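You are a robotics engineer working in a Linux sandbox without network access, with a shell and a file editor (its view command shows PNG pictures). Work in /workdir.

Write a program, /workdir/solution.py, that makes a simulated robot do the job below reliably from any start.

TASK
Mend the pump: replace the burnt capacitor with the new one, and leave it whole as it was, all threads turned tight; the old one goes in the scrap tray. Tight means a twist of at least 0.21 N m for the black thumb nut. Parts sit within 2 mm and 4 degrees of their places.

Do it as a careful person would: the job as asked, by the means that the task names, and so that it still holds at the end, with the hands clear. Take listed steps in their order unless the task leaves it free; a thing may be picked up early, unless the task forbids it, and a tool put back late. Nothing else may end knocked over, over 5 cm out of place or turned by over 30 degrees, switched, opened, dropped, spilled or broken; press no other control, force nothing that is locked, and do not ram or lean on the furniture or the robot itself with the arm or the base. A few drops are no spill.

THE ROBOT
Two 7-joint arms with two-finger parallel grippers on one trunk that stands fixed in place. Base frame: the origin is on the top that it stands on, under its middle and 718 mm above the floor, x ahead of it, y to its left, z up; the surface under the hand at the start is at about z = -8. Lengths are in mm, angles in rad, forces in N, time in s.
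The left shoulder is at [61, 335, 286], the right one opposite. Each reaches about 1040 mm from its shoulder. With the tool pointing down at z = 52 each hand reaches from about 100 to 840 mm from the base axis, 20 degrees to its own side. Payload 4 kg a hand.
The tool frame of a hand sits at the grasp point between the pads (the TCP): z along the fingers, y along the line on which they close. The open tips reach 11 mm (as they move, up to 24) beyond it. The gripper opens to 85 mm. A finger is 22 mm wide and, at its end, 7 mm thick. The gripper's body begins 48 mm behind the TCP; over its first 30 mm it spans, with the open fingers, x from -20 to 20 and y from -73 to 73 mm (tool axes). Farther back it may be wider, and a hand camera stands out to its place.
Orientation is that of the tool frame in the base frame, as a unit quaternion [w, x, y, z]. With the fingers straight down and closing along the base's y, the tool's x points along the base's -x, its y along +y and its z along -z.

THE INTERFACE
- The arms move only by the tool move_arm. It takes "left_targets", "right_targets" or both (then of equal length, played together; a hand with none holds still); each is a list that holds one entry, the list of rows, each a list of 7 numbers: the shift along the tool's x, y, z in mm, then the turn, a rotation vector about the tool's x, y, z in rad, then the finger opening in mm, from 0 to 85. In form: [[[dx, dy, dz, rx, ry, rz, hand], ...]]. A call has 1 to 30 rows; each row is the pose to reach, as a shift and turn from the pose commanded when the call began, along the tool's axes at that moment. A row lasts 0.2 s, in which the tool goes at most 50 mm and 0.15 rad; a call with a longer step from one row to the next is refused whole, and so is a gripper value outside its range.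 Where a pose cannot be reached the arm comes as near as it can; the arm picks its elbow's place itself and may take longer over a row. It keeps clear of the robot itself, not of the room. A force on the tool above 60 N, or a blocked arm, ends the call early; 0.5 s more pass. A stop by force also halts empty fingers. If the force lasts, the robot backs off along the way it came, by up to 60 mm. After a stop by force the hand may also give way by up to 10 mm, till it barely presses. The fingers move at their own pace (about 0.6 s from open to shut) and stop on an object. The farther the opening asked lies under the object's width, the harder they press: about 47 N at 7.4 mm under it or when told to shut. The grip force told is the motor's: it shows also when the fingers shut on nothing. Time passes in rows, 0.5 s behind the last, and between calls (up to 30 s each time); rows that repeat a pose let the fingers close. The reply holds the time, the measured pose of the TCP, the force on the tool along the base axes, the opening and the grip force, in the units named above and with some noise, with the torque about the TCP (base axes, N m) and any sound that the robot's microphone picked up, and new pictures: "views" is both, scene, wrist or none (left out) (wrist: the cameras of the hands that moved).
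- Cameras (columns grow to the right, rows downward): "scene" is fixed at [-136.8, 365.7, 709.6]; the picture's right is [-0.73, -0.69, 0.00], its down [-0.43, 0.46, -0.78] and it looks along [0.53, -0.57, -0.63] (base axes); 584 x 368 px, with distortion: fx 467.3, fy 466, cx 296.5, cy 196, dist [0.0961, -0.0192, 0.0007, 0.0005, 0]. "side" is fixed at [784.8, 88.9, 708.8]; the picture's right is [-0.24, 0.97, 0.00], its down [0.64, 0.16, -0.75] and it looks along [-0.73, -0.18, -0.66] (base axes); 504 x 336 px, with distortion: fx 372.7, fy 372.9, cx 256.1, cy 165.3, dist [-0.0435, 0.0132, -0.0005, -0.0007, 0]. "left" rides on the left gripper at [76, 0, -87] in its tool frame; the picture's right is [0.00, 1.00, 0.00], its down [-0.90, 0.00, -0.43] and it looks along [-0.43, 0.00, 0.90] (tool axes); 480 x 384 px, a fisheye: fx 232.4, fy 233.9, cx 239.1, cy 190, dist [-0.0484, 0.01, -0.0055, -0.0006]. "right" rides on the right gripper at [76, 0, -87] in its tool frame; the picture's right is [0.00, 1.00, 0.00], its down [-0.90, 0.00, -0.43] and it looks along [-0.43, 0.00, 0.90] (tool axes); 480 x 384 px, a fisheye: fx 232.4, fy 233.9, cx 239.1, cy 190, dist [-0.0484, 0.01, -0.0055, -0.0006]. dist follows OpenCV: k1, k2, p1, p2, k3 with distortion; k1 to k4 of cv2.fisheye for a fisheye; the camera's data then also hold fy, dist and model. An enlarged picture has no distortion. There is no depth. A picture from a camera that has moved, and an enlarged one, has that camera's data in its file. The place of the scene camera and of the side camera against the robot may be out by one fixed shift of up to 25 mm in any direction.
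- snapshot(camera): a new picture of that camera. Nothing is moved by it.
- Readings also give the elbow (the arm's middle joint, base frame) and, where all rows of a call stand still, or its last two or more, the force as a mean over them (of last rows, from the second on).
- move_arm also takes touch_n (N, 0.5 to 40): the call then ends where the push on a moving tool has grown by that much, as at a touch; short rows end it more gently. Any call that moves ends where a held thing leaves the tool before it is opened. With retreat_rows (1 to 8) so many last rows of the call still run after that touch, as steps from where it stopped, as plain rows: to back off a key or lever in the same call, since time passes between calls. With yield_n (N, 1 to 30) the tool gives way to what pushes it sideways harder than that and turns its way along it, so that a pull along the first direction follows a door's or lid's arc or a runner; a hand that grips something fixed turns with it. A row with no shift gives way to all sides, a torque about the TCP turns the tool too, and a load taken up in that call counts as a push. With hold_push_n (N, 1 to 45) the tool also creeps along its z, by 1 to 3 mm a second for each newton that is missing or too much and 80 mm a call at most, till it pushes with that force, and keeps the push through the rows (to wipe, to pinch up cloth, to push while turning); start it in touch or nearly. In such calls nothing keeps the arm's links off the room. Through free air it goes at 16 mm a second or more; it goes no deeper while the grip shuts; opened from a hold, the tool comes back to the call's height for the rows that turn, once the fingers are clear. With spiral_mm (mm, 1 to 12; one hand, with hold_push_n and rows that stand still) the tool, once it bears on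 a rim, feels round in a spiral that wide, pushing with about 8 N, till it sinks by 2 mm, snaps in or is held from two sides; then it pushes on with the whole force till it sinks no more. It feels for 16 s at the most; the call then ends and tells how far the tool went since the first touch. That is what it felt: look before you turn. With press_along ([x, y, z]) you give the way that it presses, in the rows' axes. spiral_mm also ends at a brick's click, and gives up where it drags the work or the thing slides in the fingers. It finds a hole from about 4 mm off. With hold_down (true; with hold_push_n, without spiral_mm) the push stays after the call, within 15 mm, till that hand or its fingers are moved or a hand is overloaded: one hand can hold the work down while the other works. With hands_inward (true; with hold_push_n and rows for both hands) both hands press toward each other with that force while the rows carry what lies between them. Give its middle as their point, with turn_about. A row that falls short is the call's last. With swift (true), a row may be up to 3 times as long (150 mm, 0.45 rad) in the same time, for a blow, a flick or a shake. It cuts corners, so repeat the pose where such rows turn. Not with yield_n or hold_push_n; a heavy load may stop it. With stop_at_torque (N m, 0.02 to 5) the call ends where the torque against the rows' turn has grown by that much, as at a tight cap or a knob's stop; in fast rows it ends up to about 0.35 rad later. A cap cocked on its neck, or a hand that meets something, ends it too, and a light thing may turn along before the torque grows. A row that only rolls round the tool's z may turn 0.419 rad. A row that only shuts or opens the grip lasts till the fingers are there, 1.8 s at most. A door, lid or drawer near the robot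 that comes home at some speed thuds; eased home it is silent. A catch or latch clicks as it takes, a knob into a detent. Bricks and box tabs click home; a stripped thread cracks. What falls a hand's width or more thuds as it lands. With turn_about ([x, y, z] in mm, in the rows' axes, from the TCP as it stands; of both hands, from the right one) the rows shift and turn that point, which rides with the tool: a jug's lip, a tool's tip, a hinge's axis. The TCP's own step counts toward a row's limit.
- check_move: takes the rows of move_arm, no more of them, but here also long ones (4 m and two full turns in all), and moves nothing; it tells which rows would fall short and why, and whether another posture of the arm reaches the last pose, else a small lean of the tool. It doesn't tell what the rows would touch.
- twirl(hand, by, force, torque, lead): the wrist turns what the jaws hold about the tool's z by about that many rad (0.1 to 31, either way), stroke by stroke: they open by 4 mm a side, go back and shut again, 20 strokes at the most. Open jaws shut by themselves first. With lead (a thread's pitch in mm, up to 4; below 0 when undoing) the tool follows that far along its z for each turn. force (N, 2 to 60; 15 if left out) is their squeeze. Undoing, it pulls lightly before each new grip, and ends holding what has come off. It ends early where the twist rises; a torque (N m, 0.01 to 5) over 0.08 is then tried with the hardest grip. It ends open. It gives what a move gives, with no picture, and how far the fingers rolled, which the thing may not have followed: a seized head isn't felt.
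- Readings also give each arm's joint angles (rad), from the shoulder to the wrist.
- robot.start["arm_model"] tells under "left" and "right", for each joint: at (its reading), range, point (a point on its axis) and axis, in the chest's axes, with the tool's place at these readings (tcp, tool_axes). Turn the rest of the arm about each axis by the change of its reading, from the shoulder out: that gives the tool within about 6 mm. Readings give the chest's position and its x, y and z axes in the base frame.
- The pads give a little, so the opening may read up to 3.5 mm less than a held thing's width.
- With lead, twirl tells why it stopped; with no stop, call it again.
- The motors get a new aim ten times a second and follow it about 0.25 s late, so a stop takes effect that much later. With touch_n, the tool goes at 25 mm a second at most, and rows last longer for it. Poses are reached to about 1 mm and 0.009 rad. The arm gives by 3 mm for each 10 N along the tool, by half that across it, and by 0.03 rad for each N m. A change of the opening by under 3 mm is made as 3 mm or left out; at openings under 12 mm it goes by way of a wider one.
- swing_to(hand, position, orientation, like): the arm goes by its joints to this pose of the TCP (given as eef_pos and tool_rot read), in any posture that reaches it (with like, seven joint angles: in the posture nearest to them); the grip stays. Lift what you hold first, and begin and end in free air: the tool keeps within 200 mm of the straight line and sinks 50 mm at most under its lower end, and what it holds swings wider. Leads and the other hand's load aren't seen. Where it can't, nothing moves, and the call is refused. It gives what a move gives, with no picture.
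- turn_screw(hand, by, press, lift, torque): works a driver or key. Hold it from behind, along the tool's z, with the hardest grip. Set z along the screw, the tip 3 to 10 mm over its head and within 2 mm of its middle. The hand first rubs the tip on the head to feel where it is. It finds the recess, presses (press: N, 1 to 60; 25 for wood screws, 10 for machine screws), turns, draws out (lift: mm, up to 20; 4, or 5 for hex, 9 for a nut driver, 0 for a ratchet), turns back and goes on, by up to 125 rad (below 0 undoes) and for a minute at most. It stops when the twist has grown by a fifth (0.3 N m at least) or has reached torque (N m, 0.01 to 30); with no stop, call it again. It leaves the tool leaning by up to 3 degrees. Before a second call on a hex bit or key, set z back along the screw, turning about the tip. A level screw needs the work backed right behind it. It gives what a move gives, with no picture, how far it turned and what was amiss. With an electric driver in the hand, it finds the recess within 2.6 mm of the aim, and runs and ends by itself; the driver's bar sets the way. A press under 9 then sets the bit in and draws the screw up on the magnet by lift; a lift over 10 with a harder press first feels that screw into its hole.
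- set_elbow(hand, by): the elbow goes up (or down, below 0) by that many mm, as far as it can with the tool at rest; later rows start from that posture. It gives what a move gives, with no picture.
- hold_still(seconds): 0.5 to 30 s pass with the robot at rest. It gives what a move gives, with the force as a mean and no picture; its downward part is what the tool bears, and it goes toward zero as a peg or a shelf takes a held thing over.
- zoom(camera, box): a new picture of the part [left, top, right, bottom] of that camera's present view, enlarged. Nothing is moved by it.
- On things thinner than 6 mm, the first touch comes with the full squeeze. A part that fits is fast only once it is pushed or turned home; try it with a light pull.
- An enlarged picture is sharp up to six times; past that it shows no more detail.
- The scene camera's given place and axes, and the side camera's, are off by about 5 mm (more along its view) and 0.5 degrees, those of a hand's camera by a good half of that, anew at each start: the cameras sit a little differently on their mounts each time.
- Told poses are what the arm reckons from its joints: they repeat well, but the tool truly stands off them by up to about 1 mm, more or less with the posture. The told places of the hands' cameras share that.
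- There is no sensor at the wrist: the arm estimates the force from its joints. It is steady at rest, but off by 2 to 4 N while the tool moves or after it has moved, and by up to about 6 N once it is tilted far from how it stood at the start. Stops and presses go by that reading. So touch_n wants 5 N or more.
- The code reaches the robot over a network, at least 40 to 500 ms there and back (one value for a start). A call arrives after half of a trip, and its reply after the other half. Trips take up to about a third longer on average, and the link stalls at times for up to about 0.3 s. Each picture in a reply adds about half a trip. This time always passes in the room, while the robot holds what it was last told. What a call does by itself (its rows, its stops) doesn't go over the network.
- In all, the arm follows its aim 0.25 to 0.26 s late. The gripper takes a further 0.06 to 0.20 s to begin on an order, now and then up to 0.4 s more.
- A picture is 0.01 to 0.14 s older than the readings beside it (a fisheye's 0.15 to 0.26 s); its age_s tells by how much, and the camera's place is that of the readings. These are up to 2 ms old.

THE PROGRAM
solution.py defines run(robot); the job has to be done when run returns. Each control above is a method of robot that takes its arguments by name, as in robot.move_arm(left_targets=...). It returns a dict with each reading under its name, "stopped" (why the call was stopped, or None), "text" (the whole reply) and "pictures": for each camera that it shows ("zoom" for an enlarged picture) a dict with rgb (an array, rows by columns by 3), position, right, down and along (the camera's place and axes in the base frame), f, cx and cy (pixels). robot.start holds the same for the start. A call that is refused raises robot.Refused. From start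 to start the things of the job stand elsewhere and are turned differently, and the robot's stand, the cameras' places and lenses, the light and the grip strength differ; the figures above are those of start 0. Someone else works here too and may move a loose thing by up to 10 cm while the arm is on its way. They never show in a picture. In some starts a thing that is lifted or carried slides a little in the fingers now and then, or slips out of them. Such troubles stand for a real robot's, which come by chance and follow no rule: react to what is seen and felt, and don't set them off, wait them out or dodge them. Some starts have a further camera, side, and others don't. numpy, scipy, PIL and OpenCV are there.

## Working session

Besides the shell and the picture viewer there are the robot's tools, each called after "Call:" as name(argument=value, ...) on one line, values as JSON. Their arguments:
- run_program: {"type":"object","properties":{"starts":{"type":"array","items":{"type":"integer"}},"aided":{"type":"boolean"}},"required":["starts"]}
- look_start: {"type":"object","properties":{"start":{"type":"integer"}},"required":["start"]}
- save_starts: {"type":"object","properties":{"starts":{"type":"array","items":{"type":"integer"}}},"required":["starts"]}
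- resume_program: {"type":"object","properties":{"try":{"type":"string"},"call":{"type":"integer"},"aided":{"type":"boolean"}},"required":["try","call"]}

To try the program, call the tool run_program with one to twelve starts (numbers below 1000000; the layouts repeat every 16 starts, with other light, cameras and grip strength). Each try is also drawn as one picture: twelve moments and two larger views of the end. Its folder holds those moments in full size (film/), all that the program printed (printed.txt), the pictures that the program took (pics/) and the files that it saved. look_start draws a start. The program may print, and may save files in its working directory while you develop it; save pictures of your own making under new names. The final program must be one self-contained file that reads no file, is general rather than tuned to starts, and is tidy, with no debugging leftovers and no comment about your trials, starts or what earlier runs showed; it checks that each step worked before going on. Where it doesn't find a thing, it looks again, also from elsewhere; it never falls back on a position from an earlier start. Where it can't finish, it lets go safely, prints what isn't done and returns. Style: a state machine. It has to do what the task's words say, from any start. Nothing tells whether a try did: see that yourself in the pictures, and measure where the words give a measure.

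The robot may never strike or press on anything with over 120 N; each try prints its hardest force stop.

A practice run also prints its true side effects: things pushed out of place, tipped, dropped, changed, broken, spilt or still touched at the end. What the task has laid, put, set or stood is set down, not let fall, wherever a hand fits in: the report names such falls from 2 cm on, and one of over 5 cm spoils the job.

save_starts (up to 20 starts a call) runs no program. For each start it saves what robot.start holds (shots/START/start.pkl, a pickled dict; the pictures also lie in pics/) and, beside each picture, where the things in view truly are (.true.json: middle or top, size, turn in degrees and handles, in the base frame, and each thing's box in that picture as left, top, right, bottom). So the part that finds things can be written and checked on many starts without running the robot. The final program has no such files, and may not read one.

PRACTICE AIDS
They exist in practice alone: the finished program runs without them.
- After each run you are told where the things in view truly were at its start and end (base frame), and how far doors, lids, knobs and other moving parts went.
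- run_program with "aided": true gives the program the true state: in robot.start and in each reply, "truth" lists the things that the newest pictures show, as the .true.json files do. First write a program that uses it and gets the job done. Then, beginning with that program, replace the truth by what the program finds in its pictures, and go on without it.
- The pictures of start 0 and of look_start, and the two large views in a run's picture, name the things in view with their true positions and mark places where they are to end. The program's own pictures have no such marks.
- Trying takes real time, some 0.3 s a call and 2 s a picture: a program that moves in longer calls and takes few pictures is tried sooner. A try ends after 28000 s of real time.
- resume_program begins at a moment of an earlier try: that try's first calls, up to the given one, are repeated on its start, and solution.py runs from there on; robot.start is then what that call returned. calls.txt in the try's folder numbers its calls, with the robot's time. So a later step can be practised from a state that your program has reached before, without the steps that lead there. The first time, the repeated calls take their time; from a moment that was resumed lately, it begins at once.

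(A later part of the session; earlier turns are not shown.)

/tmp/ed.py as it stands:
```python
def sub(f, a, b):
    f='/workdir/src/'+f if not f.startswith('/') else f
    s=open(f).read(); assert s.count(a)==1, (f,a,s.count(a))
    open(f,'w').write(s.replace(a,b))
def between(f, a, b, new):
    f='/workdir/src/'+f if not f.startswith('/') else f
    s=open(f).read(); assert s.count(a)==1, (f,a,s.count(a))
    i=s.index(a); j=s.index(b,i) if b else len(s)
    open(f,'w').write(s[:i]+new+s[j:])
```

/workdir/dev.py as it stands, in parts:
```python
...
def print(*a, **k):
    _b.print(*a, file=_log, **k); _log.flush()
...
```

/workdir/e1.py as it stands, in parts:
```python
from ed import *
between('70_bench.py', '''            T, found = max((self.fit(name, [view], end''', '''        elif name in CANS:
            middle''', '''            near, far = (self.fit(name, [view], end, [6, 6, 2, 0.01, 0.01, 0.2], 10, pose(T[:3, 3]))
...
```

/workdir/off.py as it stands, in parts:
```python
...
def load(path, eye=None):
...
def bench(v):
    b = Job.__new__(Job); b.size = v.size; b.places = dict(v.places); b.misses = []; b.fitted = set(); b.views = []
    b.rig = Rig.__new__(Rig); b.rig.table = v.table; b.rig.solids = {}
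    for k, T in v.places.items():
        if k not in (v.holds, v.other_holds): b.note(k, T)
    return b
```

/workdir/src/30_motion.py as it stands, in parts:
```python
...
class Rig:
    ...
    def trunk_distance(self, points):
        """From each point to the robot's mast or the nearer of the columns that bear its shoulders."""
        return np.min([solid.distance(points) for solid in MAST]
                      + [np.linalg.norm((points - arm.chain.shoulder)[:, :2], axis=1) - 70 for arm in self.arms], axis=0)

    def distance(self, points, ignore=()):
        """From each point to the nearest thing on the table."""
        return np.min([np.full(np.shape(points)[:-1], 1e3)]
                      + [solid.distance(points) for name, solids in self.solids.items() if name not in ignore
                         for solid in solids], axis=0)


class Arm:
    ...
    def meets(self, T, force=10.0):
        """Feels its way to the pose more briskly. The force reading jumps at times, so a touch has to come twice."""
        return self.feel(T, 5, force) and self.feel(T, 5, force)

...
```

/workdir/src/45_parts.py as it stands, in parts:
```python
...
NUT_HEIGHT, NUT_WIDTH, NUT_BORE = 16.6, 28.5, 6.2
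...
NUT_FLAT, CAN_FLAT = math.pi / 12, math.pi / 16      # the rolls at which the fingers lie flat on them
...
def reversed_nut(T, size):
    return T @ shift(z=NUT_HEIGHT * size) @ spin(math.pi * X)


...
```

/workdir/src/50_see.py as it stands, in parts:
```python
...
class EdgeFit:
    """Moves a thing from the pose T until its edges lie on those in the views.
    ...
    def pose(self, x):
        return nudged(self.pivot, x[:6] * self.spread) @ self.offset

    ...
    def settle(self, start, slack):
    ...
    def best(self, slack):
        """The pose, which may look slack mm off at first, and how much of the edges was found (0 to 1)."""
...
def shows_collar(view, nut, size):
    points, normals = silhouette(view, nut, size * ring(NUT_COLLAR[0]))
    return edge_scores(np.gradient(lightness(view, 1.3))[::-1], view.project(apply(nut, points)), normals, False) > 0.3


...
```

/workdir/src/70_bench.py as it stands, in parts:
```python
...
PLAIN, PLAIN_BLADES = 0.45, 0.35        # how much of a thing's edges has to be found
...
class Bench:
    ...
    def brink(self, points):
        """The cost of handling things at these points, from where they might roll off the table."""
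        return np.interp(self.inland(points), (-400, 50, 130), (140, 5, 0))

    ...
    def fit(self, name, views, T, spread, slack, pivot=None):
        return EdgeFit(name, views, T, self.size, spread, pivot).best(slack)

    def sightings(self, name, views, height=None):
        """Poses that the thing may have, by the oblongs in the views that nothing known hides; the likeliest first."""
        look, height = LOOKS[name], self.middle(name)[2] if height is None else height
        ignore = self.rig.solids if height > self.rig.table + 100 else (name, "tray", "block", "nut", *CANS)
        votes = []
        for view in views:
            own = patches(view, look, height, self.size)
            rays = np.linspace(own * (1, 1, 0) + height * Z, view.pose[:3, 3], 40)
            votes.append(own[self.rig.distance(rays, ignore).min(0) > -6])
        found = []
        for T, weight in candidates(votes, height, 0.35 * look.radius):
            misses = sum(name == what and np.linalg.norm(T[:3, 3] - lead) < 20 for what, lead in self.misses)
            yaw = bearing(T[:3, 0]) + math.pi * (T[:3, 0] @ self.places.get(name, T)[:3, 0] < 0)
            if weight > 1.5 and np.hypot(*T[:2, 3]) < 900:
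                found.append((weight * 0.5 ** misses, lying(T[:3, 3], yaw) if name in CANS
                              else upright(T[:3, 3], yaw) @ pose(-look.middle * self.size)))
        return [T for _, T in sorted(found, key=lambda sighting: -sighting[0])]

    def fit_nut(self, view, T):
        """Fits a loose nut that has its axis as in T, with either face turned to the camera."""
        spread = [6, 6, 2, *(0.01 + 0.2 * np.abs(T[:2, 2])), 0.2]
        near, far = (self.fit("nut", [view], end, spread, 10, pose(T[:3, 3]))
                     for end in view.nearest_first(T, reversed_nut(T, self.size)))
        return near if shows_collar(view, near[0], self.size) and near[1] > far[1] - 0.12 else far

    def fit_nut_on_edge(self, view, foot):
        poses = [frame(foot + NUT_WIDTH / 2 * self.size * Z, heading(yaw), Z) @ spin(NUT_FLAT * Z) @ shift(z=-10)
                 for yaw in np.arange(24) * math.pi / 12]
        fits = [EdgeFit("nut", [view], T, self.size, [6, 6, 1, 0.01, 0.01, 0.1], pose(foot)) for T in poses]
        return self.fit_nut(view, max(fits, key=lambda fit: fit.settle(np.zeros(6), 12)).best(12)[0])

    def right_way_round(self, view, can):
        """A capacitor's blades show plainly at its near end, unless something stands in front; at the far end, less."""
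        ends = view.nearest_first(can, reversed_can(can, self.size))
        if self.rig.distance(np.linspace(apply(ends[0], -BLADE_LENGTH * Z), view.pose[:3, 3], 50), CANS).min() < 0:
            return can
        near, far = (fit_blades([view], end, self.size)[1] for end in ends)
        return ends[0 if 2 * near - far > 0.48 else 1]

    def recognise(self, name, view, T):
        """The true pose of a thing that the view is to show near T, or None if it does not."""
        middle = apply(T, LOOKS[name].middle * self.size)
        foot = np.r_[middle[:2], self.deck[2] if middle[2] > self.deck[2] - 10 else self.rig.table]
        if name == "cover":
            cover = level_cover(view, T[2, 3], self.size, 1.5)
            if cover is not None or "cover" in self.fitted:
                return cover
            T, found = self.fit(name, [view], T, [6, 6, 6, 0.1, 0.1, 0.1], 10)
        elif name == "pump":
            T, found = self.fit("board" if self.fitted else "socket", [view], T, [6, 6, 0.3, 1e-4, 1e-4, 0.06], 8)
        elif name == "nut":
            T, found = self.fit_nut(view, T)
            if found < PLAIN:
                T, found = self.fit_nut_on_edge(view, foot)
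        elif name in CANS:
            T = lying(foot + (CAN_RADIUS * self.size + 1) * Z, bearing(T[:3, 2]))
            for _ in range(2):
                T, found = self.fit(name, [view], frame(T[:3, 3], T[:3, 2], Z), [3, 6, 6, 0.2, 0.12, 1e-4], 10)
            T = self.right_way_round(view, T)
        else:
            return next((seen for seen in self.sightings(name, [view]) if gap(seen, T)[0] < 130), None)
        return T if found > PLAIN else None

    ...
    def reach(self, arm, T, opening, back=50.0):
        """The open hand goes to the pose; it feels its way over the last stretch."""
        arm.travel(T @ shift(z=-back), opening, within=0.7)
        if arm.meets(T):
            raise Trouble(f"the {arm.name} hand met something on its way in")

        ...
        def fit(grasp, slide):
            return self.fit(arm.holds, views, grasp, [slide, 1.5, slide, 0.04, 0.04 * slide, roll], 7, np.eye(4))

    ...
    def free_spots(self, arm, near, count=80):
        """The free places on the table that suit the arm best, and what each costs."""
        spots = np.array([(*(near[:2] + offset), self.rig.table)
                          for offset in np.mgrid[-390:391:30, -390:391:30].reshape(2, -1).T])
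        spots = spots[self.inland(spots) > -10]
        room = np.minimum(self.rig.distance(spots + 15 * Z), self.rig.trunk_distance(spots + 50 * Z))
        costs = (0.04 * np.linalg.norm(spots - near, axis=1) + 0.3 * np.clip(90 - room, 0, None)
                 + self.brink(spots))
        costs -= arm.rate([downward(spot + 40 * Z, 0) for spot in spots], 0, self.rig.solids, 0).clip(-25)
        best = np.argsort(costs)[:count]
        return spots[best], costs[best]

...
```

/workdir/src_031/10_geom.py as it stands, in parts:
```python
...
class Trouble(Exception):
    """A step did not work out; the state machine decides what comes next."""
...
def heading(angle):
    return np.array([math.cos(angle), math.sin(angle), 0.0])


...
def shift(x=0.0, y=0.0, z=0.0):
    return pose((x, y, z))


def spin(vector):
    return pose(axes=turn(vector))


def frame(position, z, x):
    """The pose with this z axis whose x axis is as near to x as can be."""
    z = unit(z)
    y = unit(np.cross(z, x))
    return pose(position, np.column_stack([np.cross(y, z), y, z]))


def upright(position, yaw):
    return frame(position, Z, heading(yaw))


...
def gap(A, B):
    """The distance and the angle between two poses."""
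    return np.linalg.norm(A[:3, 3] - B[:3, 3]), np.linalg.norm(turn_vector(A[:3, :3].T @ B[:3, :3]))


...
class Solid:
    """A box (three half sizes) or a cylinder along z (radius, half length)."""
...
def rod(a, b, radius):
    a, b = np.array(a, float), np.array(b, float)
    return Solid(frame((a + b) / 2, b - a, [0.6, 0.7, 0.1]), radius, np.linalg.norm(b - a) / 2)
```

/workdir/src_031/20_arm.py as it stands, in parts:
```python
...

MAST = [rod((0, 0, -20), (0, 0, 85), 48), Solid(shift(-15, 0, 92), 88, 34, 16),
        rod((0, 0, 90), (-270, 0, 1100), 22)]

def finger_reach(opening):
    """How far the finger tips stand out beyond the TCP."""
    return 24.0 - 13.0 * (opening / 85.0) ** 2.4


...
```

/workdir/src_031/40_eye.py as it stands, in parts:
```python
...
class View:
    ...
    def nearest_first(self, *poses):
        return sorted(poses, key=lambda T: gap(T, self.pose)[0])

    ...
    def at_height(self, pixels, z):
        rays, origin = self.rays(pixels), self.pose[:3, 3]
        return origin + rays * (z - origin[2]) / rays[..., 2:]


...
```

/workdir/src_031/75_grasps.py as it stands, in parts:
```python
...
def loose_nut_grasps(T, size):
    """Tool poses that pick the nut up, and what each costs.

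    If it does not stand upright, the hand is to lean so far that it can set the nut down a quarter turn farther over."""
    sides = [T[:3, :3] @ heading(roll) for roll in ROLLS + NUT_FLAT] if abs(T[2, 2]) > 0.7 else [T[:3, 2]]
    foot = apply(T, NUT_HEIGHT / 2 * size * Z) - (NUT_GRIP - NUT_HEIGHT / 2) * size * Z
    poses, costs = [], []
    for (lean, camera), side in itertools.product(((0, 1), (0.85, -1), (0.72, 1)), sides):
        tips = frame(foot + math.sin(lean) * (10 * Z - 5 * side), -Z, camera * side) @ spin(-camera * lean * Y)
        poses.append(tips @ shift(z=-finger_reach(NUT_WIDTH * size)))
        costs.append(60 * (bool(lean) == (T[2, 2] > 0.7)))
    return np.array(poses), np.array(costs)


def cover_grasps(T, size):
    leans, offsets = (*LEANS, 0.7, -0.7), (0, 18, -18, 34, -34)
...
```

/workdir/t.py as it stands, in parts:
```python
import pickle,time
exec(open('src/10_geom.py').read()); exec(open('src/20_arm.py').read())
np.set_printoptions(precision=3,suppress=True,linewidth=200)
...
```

View /workdir/view/a.png

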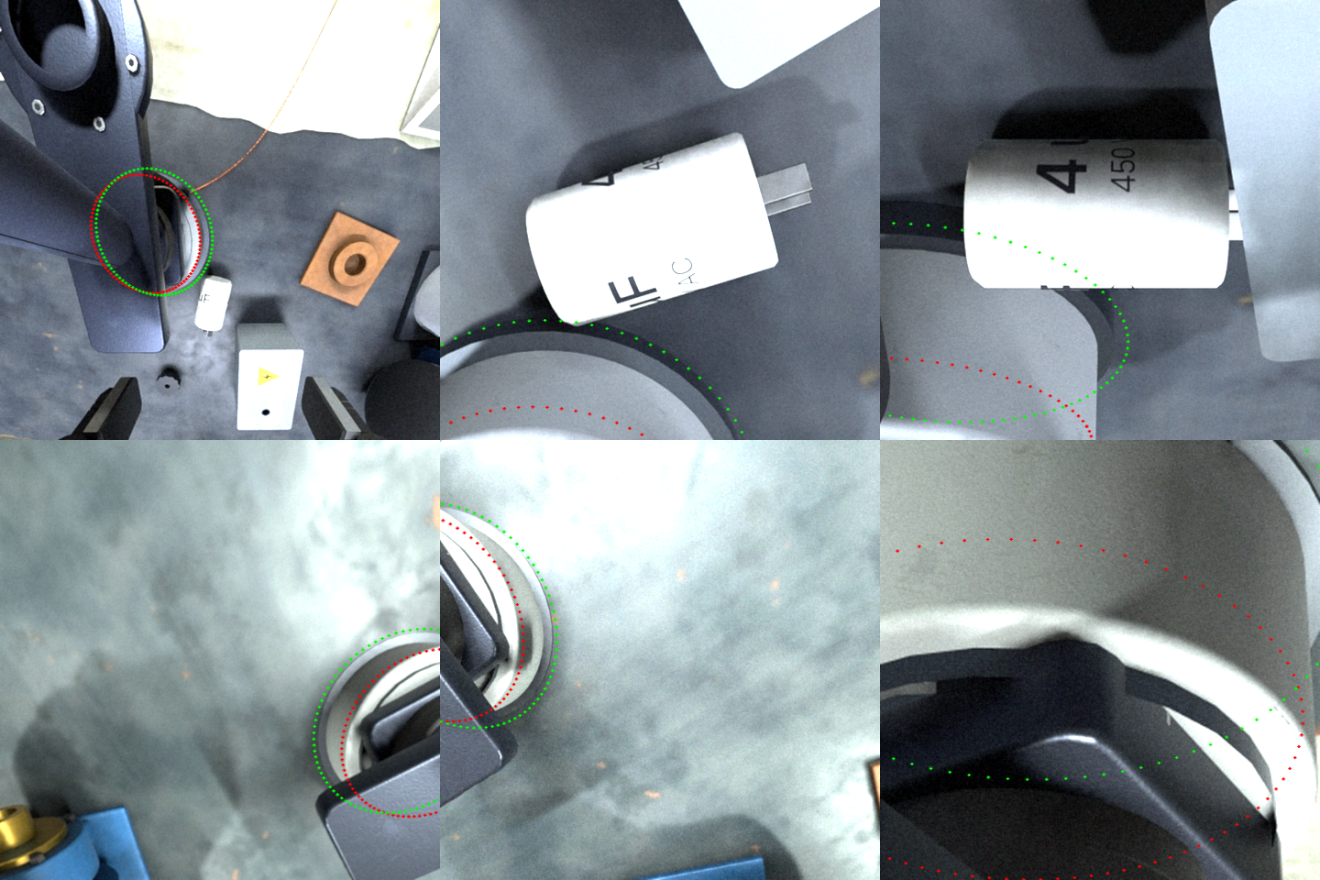

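```bash
cd /workdir && cat > /tmp/e.py <<'E'
from ed import *
sub('20_arm.py','''MAST = [rod((0, 0, -20), (0, 0, 85), 48), Solid(shift(-15, 0, 92), 88, 34, 16),
''','''MAST = [rod((0, 0, -20), (0, 0, -4), 54), rod((0, 0, -20), (0, 0, 85), 48), Solid(shift(-15, 0, 92), 88, 34, 16),
''')
sub('70_bench.py','''        if arm.meets(T):
            raise Trouble(f"the {arm.name} hand met''','''        if arm.meets(T) and gap(arm.pose, T)[0] > 6:
            raise Trouble(f"the {arm.name} hand met''')
sub('70_bench.py','''        costs = (0.04 * np.linalg.norm(spots - near, axis=1) + 0.3 * np.clip(90 - room, 0, None)
                 + self.brink(spots))
''','''        costs = 0.04 * np.linalg.norm(spots - near, axis=1) + 0.3 * np.clip(90 - room, 0, None) + self.brink(spots)
        costs += 0.2 * np.clip(190 - self.rig.distance(spots, set(self.rig.solids) - {"new"}), 0, None)
''')
sub('70_bench.py','''            if weight > 1.5 and np.hypot(*T[:2, 3]) < 900:''','''            if weight > 1.5 and -10 < self.rig.trunk_distance(T[None, :3, 3]) < 700:''')
between('70_bench.py','''    def fit_nut(self, view, T):''','''    def right_way_round''','''    def fit_nut(self, view, T, sway):
        """Fits a loose nut that is tilted as in T, give or take the sway, with either face turned to the camera."""
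        near, far = (self.fit("nut", [view], end, [6, 6, 2 + 10 * sway, sway, sway, 0.2], 10, pose(T[:3, 3]))
                     for end in view.nearest_first(T, reversed_nut(T, self.size)))
        return near if shows_collar(view, near[0], self.size) and near[1] > far[1] - 0.12 else far

    def recognise_nut(self, view, T, foot):
        """If it has fallen, it may lean on something or stand on its edge."""
        for sway, plain in ((0.01, PLAIN), (0.2, PLAIN + 0.05)):
            nut, found = self.fit_nut(view, T, sway)
            if found > plain:
                return nut
        poses = [frame(foot + NUT_WIDTH / 2 * self.size * Z, heading(yaw), Z) @ spin(NUT_FLAT * Z) @ shift(z=-10)
                 for yaw in np.arange(24) * math.pi / 12]
        fits = [EdgeFit("nut", [view], T, self.size, [6, 6, 1, 0.01, 0.01, 0.1], pose(foot)) for T in poses]
        nut, found = self.fit_nut(view, max(fits, key=lambda fit: fit.settle(np.zeros(6), 12)).best(12)[0], 0.1)
        return nut if found > PLAIN + 0.1 else None

''')
sub('70_bench.py','''            T, found = self.fit_nut(view, T)
            if found < PLAIN:
                T, found = self.fit_nut_on_edge(view, foot)
''','''            return self.recognise_nut(view, T, foot)
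''')
between('75_grasps.py','''    for (lean, camera), side in''','''    return np.array(poses), np.array(costs)


def cover_grasps''','''    ways = (0, 1), (0.2, 1), (0.2, -1), (0.4, 1), (0.4, -1), (0.72, 1), (0.85, -1)
    for (lean, camera), side in itertools.product(ways, sides):
        tips = frame(foot + math.sin(lean) * (10 * Z - 5 * side), -Z, camera * side) @ spin(-camera * lean * Y)
        poses.append(tips @ shift(z=-finger_reach(NUT_WIDTH * size)))
        costs.append(60 * (lean > 0 if T[2, 2] > 0.7 else lean < 0.7))
''')
E
PYTHONPATH=. python3 /tmp/e.py; cat > t/n19.py <<'E'
import sys,time; sys.path.insert(0,'/workdir')
from off import *
for n in (20,93,49,54,83,95):
    v=load(glob.glob(f'runs/033_start90/v{n:03d}*.png')[0]); b=bench(v); b.fitted={'cover'}
    c=v.at_height([240,240],v.table+16)*(1,1,0)+v.table*Z
    T,f=b.fit_nut(v,upright(c,0),0.2); print(n,'%.2f'%f,T[:3,3],T[:3,2])
E
OMP_NUM_THREADS=1 python3 t/n19.py; cat t/dry.py | head -60
```

```text
20 0.60 [334.76  47.61  20.77] [-0.4   0.14 -0.91]
93 0.57 [334.12  48.05  19.84] [-0.38  0.14 -0.91]
49 0.17 [214.93  73.54  -0.  ] [0.06 0.   1.  ]
54 0.29 [236.96 212.85   1.05] [-0.1   0.07  0.99]
83 0.23 [ 231.74 -208.35    2.98] [ 0.08 -0.22  0.97]
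95 0.33 [-6.77 -1.82  6.99] [-0.24  0.13  0.96]
import sys; sys.path.insert(0,'/workdir')
from fake2 import *
import traceback
def dry(st, end=1):
    r,job=make(st, end)
    job.done.add('survey')
    job.recognise=lambda name,view,T: T
    job.fit=lambda name,views,T,*a: (T,1)
    job.nut_height=lambda v: 0
    G['fit_blades']=lambda v,T,s:(T,1)
    G['sign_near']=lambda *a: np.zeros((3,2))
    G['sample']=lambda *a: np.linspace(0,1,50)
    cnt={}
    def cal(eye,sights,cover,size):
        cnt[eye.arm.name[0]]=len(sights); eye.correction=np.full(6,1e-6); return cover,size,0
    G['calibrate']=cal
    def seat(s,T,*a): s.go(T)
    def peck(s,T,a,b): s.go(shift(z=a)@T); s.go(shift(z=10)@T); return s.pose[:3,3]
    Arm.peck=peck; Arm.press=lambda s,h,f,snd: f>40 and s.rig.heard.append('snap')
    Arm.seat=seat; Arm.tug=lambda s: True
    out=[]; t0=time.time(); state='measure'; n=0
    hd=job.hold_down
    def hd2():
        try: T=hd(); D=inverse(job.places['pump'])@T; out.append(f"press {apply(D,24*Z)[:2].round()} z{D[:3,2].round(1)}"); return T
        except Trouble as e: out.append(f'NOHOLD {e}'); return job.helper.aim
    job.hold_down=hd2
    while state and n<30:
        n+=1
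        try:
            was=state; state=getattr(job,state)()
        except Trouble as e:
            out.append(f'TROUBLE {state}: {e} @{[f.name for f in traceback.extract_tb(e.__traceback__)][1:]}'); break
        if was=='park_cover': out.append(f"nut {job.places['nut'][:2,3].round()} cover {job.places['cover'][:2,3].round()}")
        if state=='relay_new': out.append('RELAY '+' '.join(f'{a.name} {a.width:.0f}' for a in job.rig.arms if a.holds))
        if was=='relay_new': out.append(f"to {job.middle('new').round()}")
        if was=='hand_over': out.append(f"meet {job.main.pose[:3,3].round()}")
    print(st,end,job.main.name,cnt,round(r.t),f'{time.time()-t0:.0f}s',*out,flush=True)
for st in sys.argv[1:]: dry(abs(int(st)), -1 if st[0]=='-' else 1)
```

```bash
cd /workdir && wc -l src/*.py && ls && cat mk.py && cat go.py && cat t/dry.py
```

```text
   146 src/10_geom.py
   104 src/20_arm.py
   322 src/30_motion.py
    67 src/40_eye.py
    79 src/45_parts.py
   295 src/50_see.py
    84 src/55_find.py
   352 src/70_bench.py
    96 src/75_grasps.py
   594 src/80_job.py
  2139 total
dev.py
e1.py
e2.py
e3.py
e4.py
e5.py
e6.py
e7.py
ed.py
fake.py
fake2.py
go.py
kin.py
lg.sh
lib0.py
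ll.sh
mk.py
model.py
mont.py
off.py
pf.sh
pics
pr.sh
runs
shots
solution.py
src
src_013
src_023
src_031
start0
t
t.py
truth.py
view
x1.py
x2.py
x3.py
# mk.py SCRIPT [RUNFOLDER JOBFILE] -> solution.py
import sys, glob, pickle, base64, zlib, numpy as np
txt = ''.join(open(f).read() for f in sorted(glob.glob('src/*.py'))) + open('dev.py').read()
if len(sys.argv) > 2:
    folder, jobf = sys.argv[2], sys.argv[3]
    s = int(folder.rstrip('/').split('start')[-1])
    try:
        st = pickle.load(open(f'{folder}/start.pk', 'rb'))
    except FileNotFoundError:
        st = pickle.load(open((sorted(glob.glob(f'runs/*_start{s}/start.pk')) or [f'shots/{s}/start.pkl'])[-1], 'rb'))
    st = dict(st); st['pictures'] = {k: dict(v, rgb=np.zeros_like(v['rgb'])) for k, v in st['pictures'].items() if k in ('left', 'right')}
    job = pickle.load(open(glob.glob(f'{folder}/job*{jobf}*.pk')[0], 'rb'))
    txt += f"SAVED = {base64.b64encode(zlib.compress(pickle.dumps((st, job)))).decode()!r}\n"
txt += open(sys.argv[1]).read()
open('solution.py', 'w').write(txt)


def instrument(job):
    import traceback
    DEV['job'] = job
    def wrap_state(name):
        f = getattr(job, name)
        def g():
            DEV['state'] = name
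            print(f"== {name} #{DEV['n']} t={job.rig.readings['clock']} main={job.main.name} size={job.size:.3f} table={job.rig.table:.1f} cpu={time.process_time():.0f}")
            save_job(job, name)
            try:
                return f()
            except Trouble as e:
                where = [x.name for x in traceback.extract_tb(e.__traceback__)][1:]
                print('!! TROUBLE', name, e, where); _b.print(f"{name}#{DEV['n']}: {e}")
                raise
            finally:
                for k, T in job.places.items():
                    if k not in seen or np.abs(seen[k] - T).max() > 0.01:
                        seen[k] = T.copy(); print('   place', k, T[:3, 3], 'x', T[:3, 0], 'z', T[:3, 2])
        setattr(job, name, g)
    seen = {}
    for name in STATES:
        if hasattr(job, name): wrap_state(name)
    def fit(name, views, T, *a, f=job.fit, **k):
        r = f(name, views, T, *a, **k); D = inverse(T) @ r[0]
        print('    fit', name, len(views), 'found %.2f' % r[1], 'moved', (r[0] - T)[:3, 3], 'turned', np.degrees(turn_vector(D[:3, :3])))
        return r
    job.fit = fit
    return job

STATES = '''survey measure unscrew park_nut check_tray press_home park_cover pull_old scrap_old pick_old pick_new relay_new hand_over check_blades plug_in
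take_cover fit_cover take_nut start_nut tighten finish recover give_up inspect'''.split()

def run(robot):
    import traceback
    try:
        if 'SAVED' in globals():
            job = instrument(load_job(robot)); job.work(DEV['resume'])
        else:
            st = dict(robot.start); st['pictures'] = {k: v for k, v in st['pictures'].items() if k in HANDS}
            pickle.dump(st, open('start.pk', 'wb')); _note(robot.start)
            instrument(Job(robot)).work()
    except Exception:
        print(traceback.format_exc()); _b.print(traceback.format_exc()[-600:])
    j = DEV['job']; _b.print('END', DEV['state'], j.rig.readings['clock'], j.main.name)
import sys; sys.path.insert(0,'/workdir')
from fake2 import *
import traceback
def dry(st, end=1):
    r,job=make(st, end)
    job.done.add('survey')
    job.recognise=lambda name,view,T: T
    job.fit=lambda name,views,T,*a: (T,1)
    job.nut_height=lambda v: 0
    G['fit_blades']=lambda v,T,s:(T,1)
    G['sign_near']=lambda *a: np.zeros((3,2))
    G['sample']=lambda *a: np.linspace(0,1,50)
    cnt={}
    def cal(eye,sights,cover,size):
        cnt[eye.arm.name[0]]=len(sights); eye.correction=np.full(6,1e-6); return cover,size,0
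    G['calibrate']=cal
    def seat(s,T,*a): s.go(T)
    def peck(s,T,a,b): s.go(shift(z=a)@T); s.go(shift(z=10)@T); return s.pose[:3,3]
    Arm.peck=peck; Arm.press=lambda s,h,f,snd: f>40 and s.rig.heard.append('snap')
    Arm.seat=seat; Arm.tug=lambda s: True
    out=[]; t0=time.time(); state='measure'; n=0
    hd=job.hold_down
    def hd2():
        try: T=hd(); D=inverse(job.places['pump'])@T; out.append(f"press {apply(D,24*Z)[:2].round()} z{D[:3,2].round(1)}"); return T
        except Trouble as e: out.append(f'NOHOLD {e}'); return job.helper.aim
    job.hold_down=hd2
    while state and n<30:
        n+=1
        try:
            was=state; state=getattr(job,state)()
        except Trouble as e:
            out.append(f'TROUBLE {state}: {e} @{[f.name for f in traceback.extract_tb(e.__traceback__)][1:]}'); break
        if was=='park_cover': out.append(f"nut {job.places['nut'][:2,3].round()} cover {job.places['cover'][:2,3].round()}")
        if state=='relay_new': out.append('RELAY '+' '.join(f'{a.name} {a.width:.0f}' for a in job.rig.arms if a.holds))
        if was=='relay_new': out.append(f"to {job.middle('new').round()}")
        if was=='hand_over': out.append(f"meet {job.main.pose[:3,3].round()}")
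    print(st,end,job.main.name,cnt,round(r.t),f'{time.time()-t0:.0f}s',*out,flush=True)
for st in sys.argv[1:]: dry(abs(int(st)), -1 if st[0]=='-' else 1)
```

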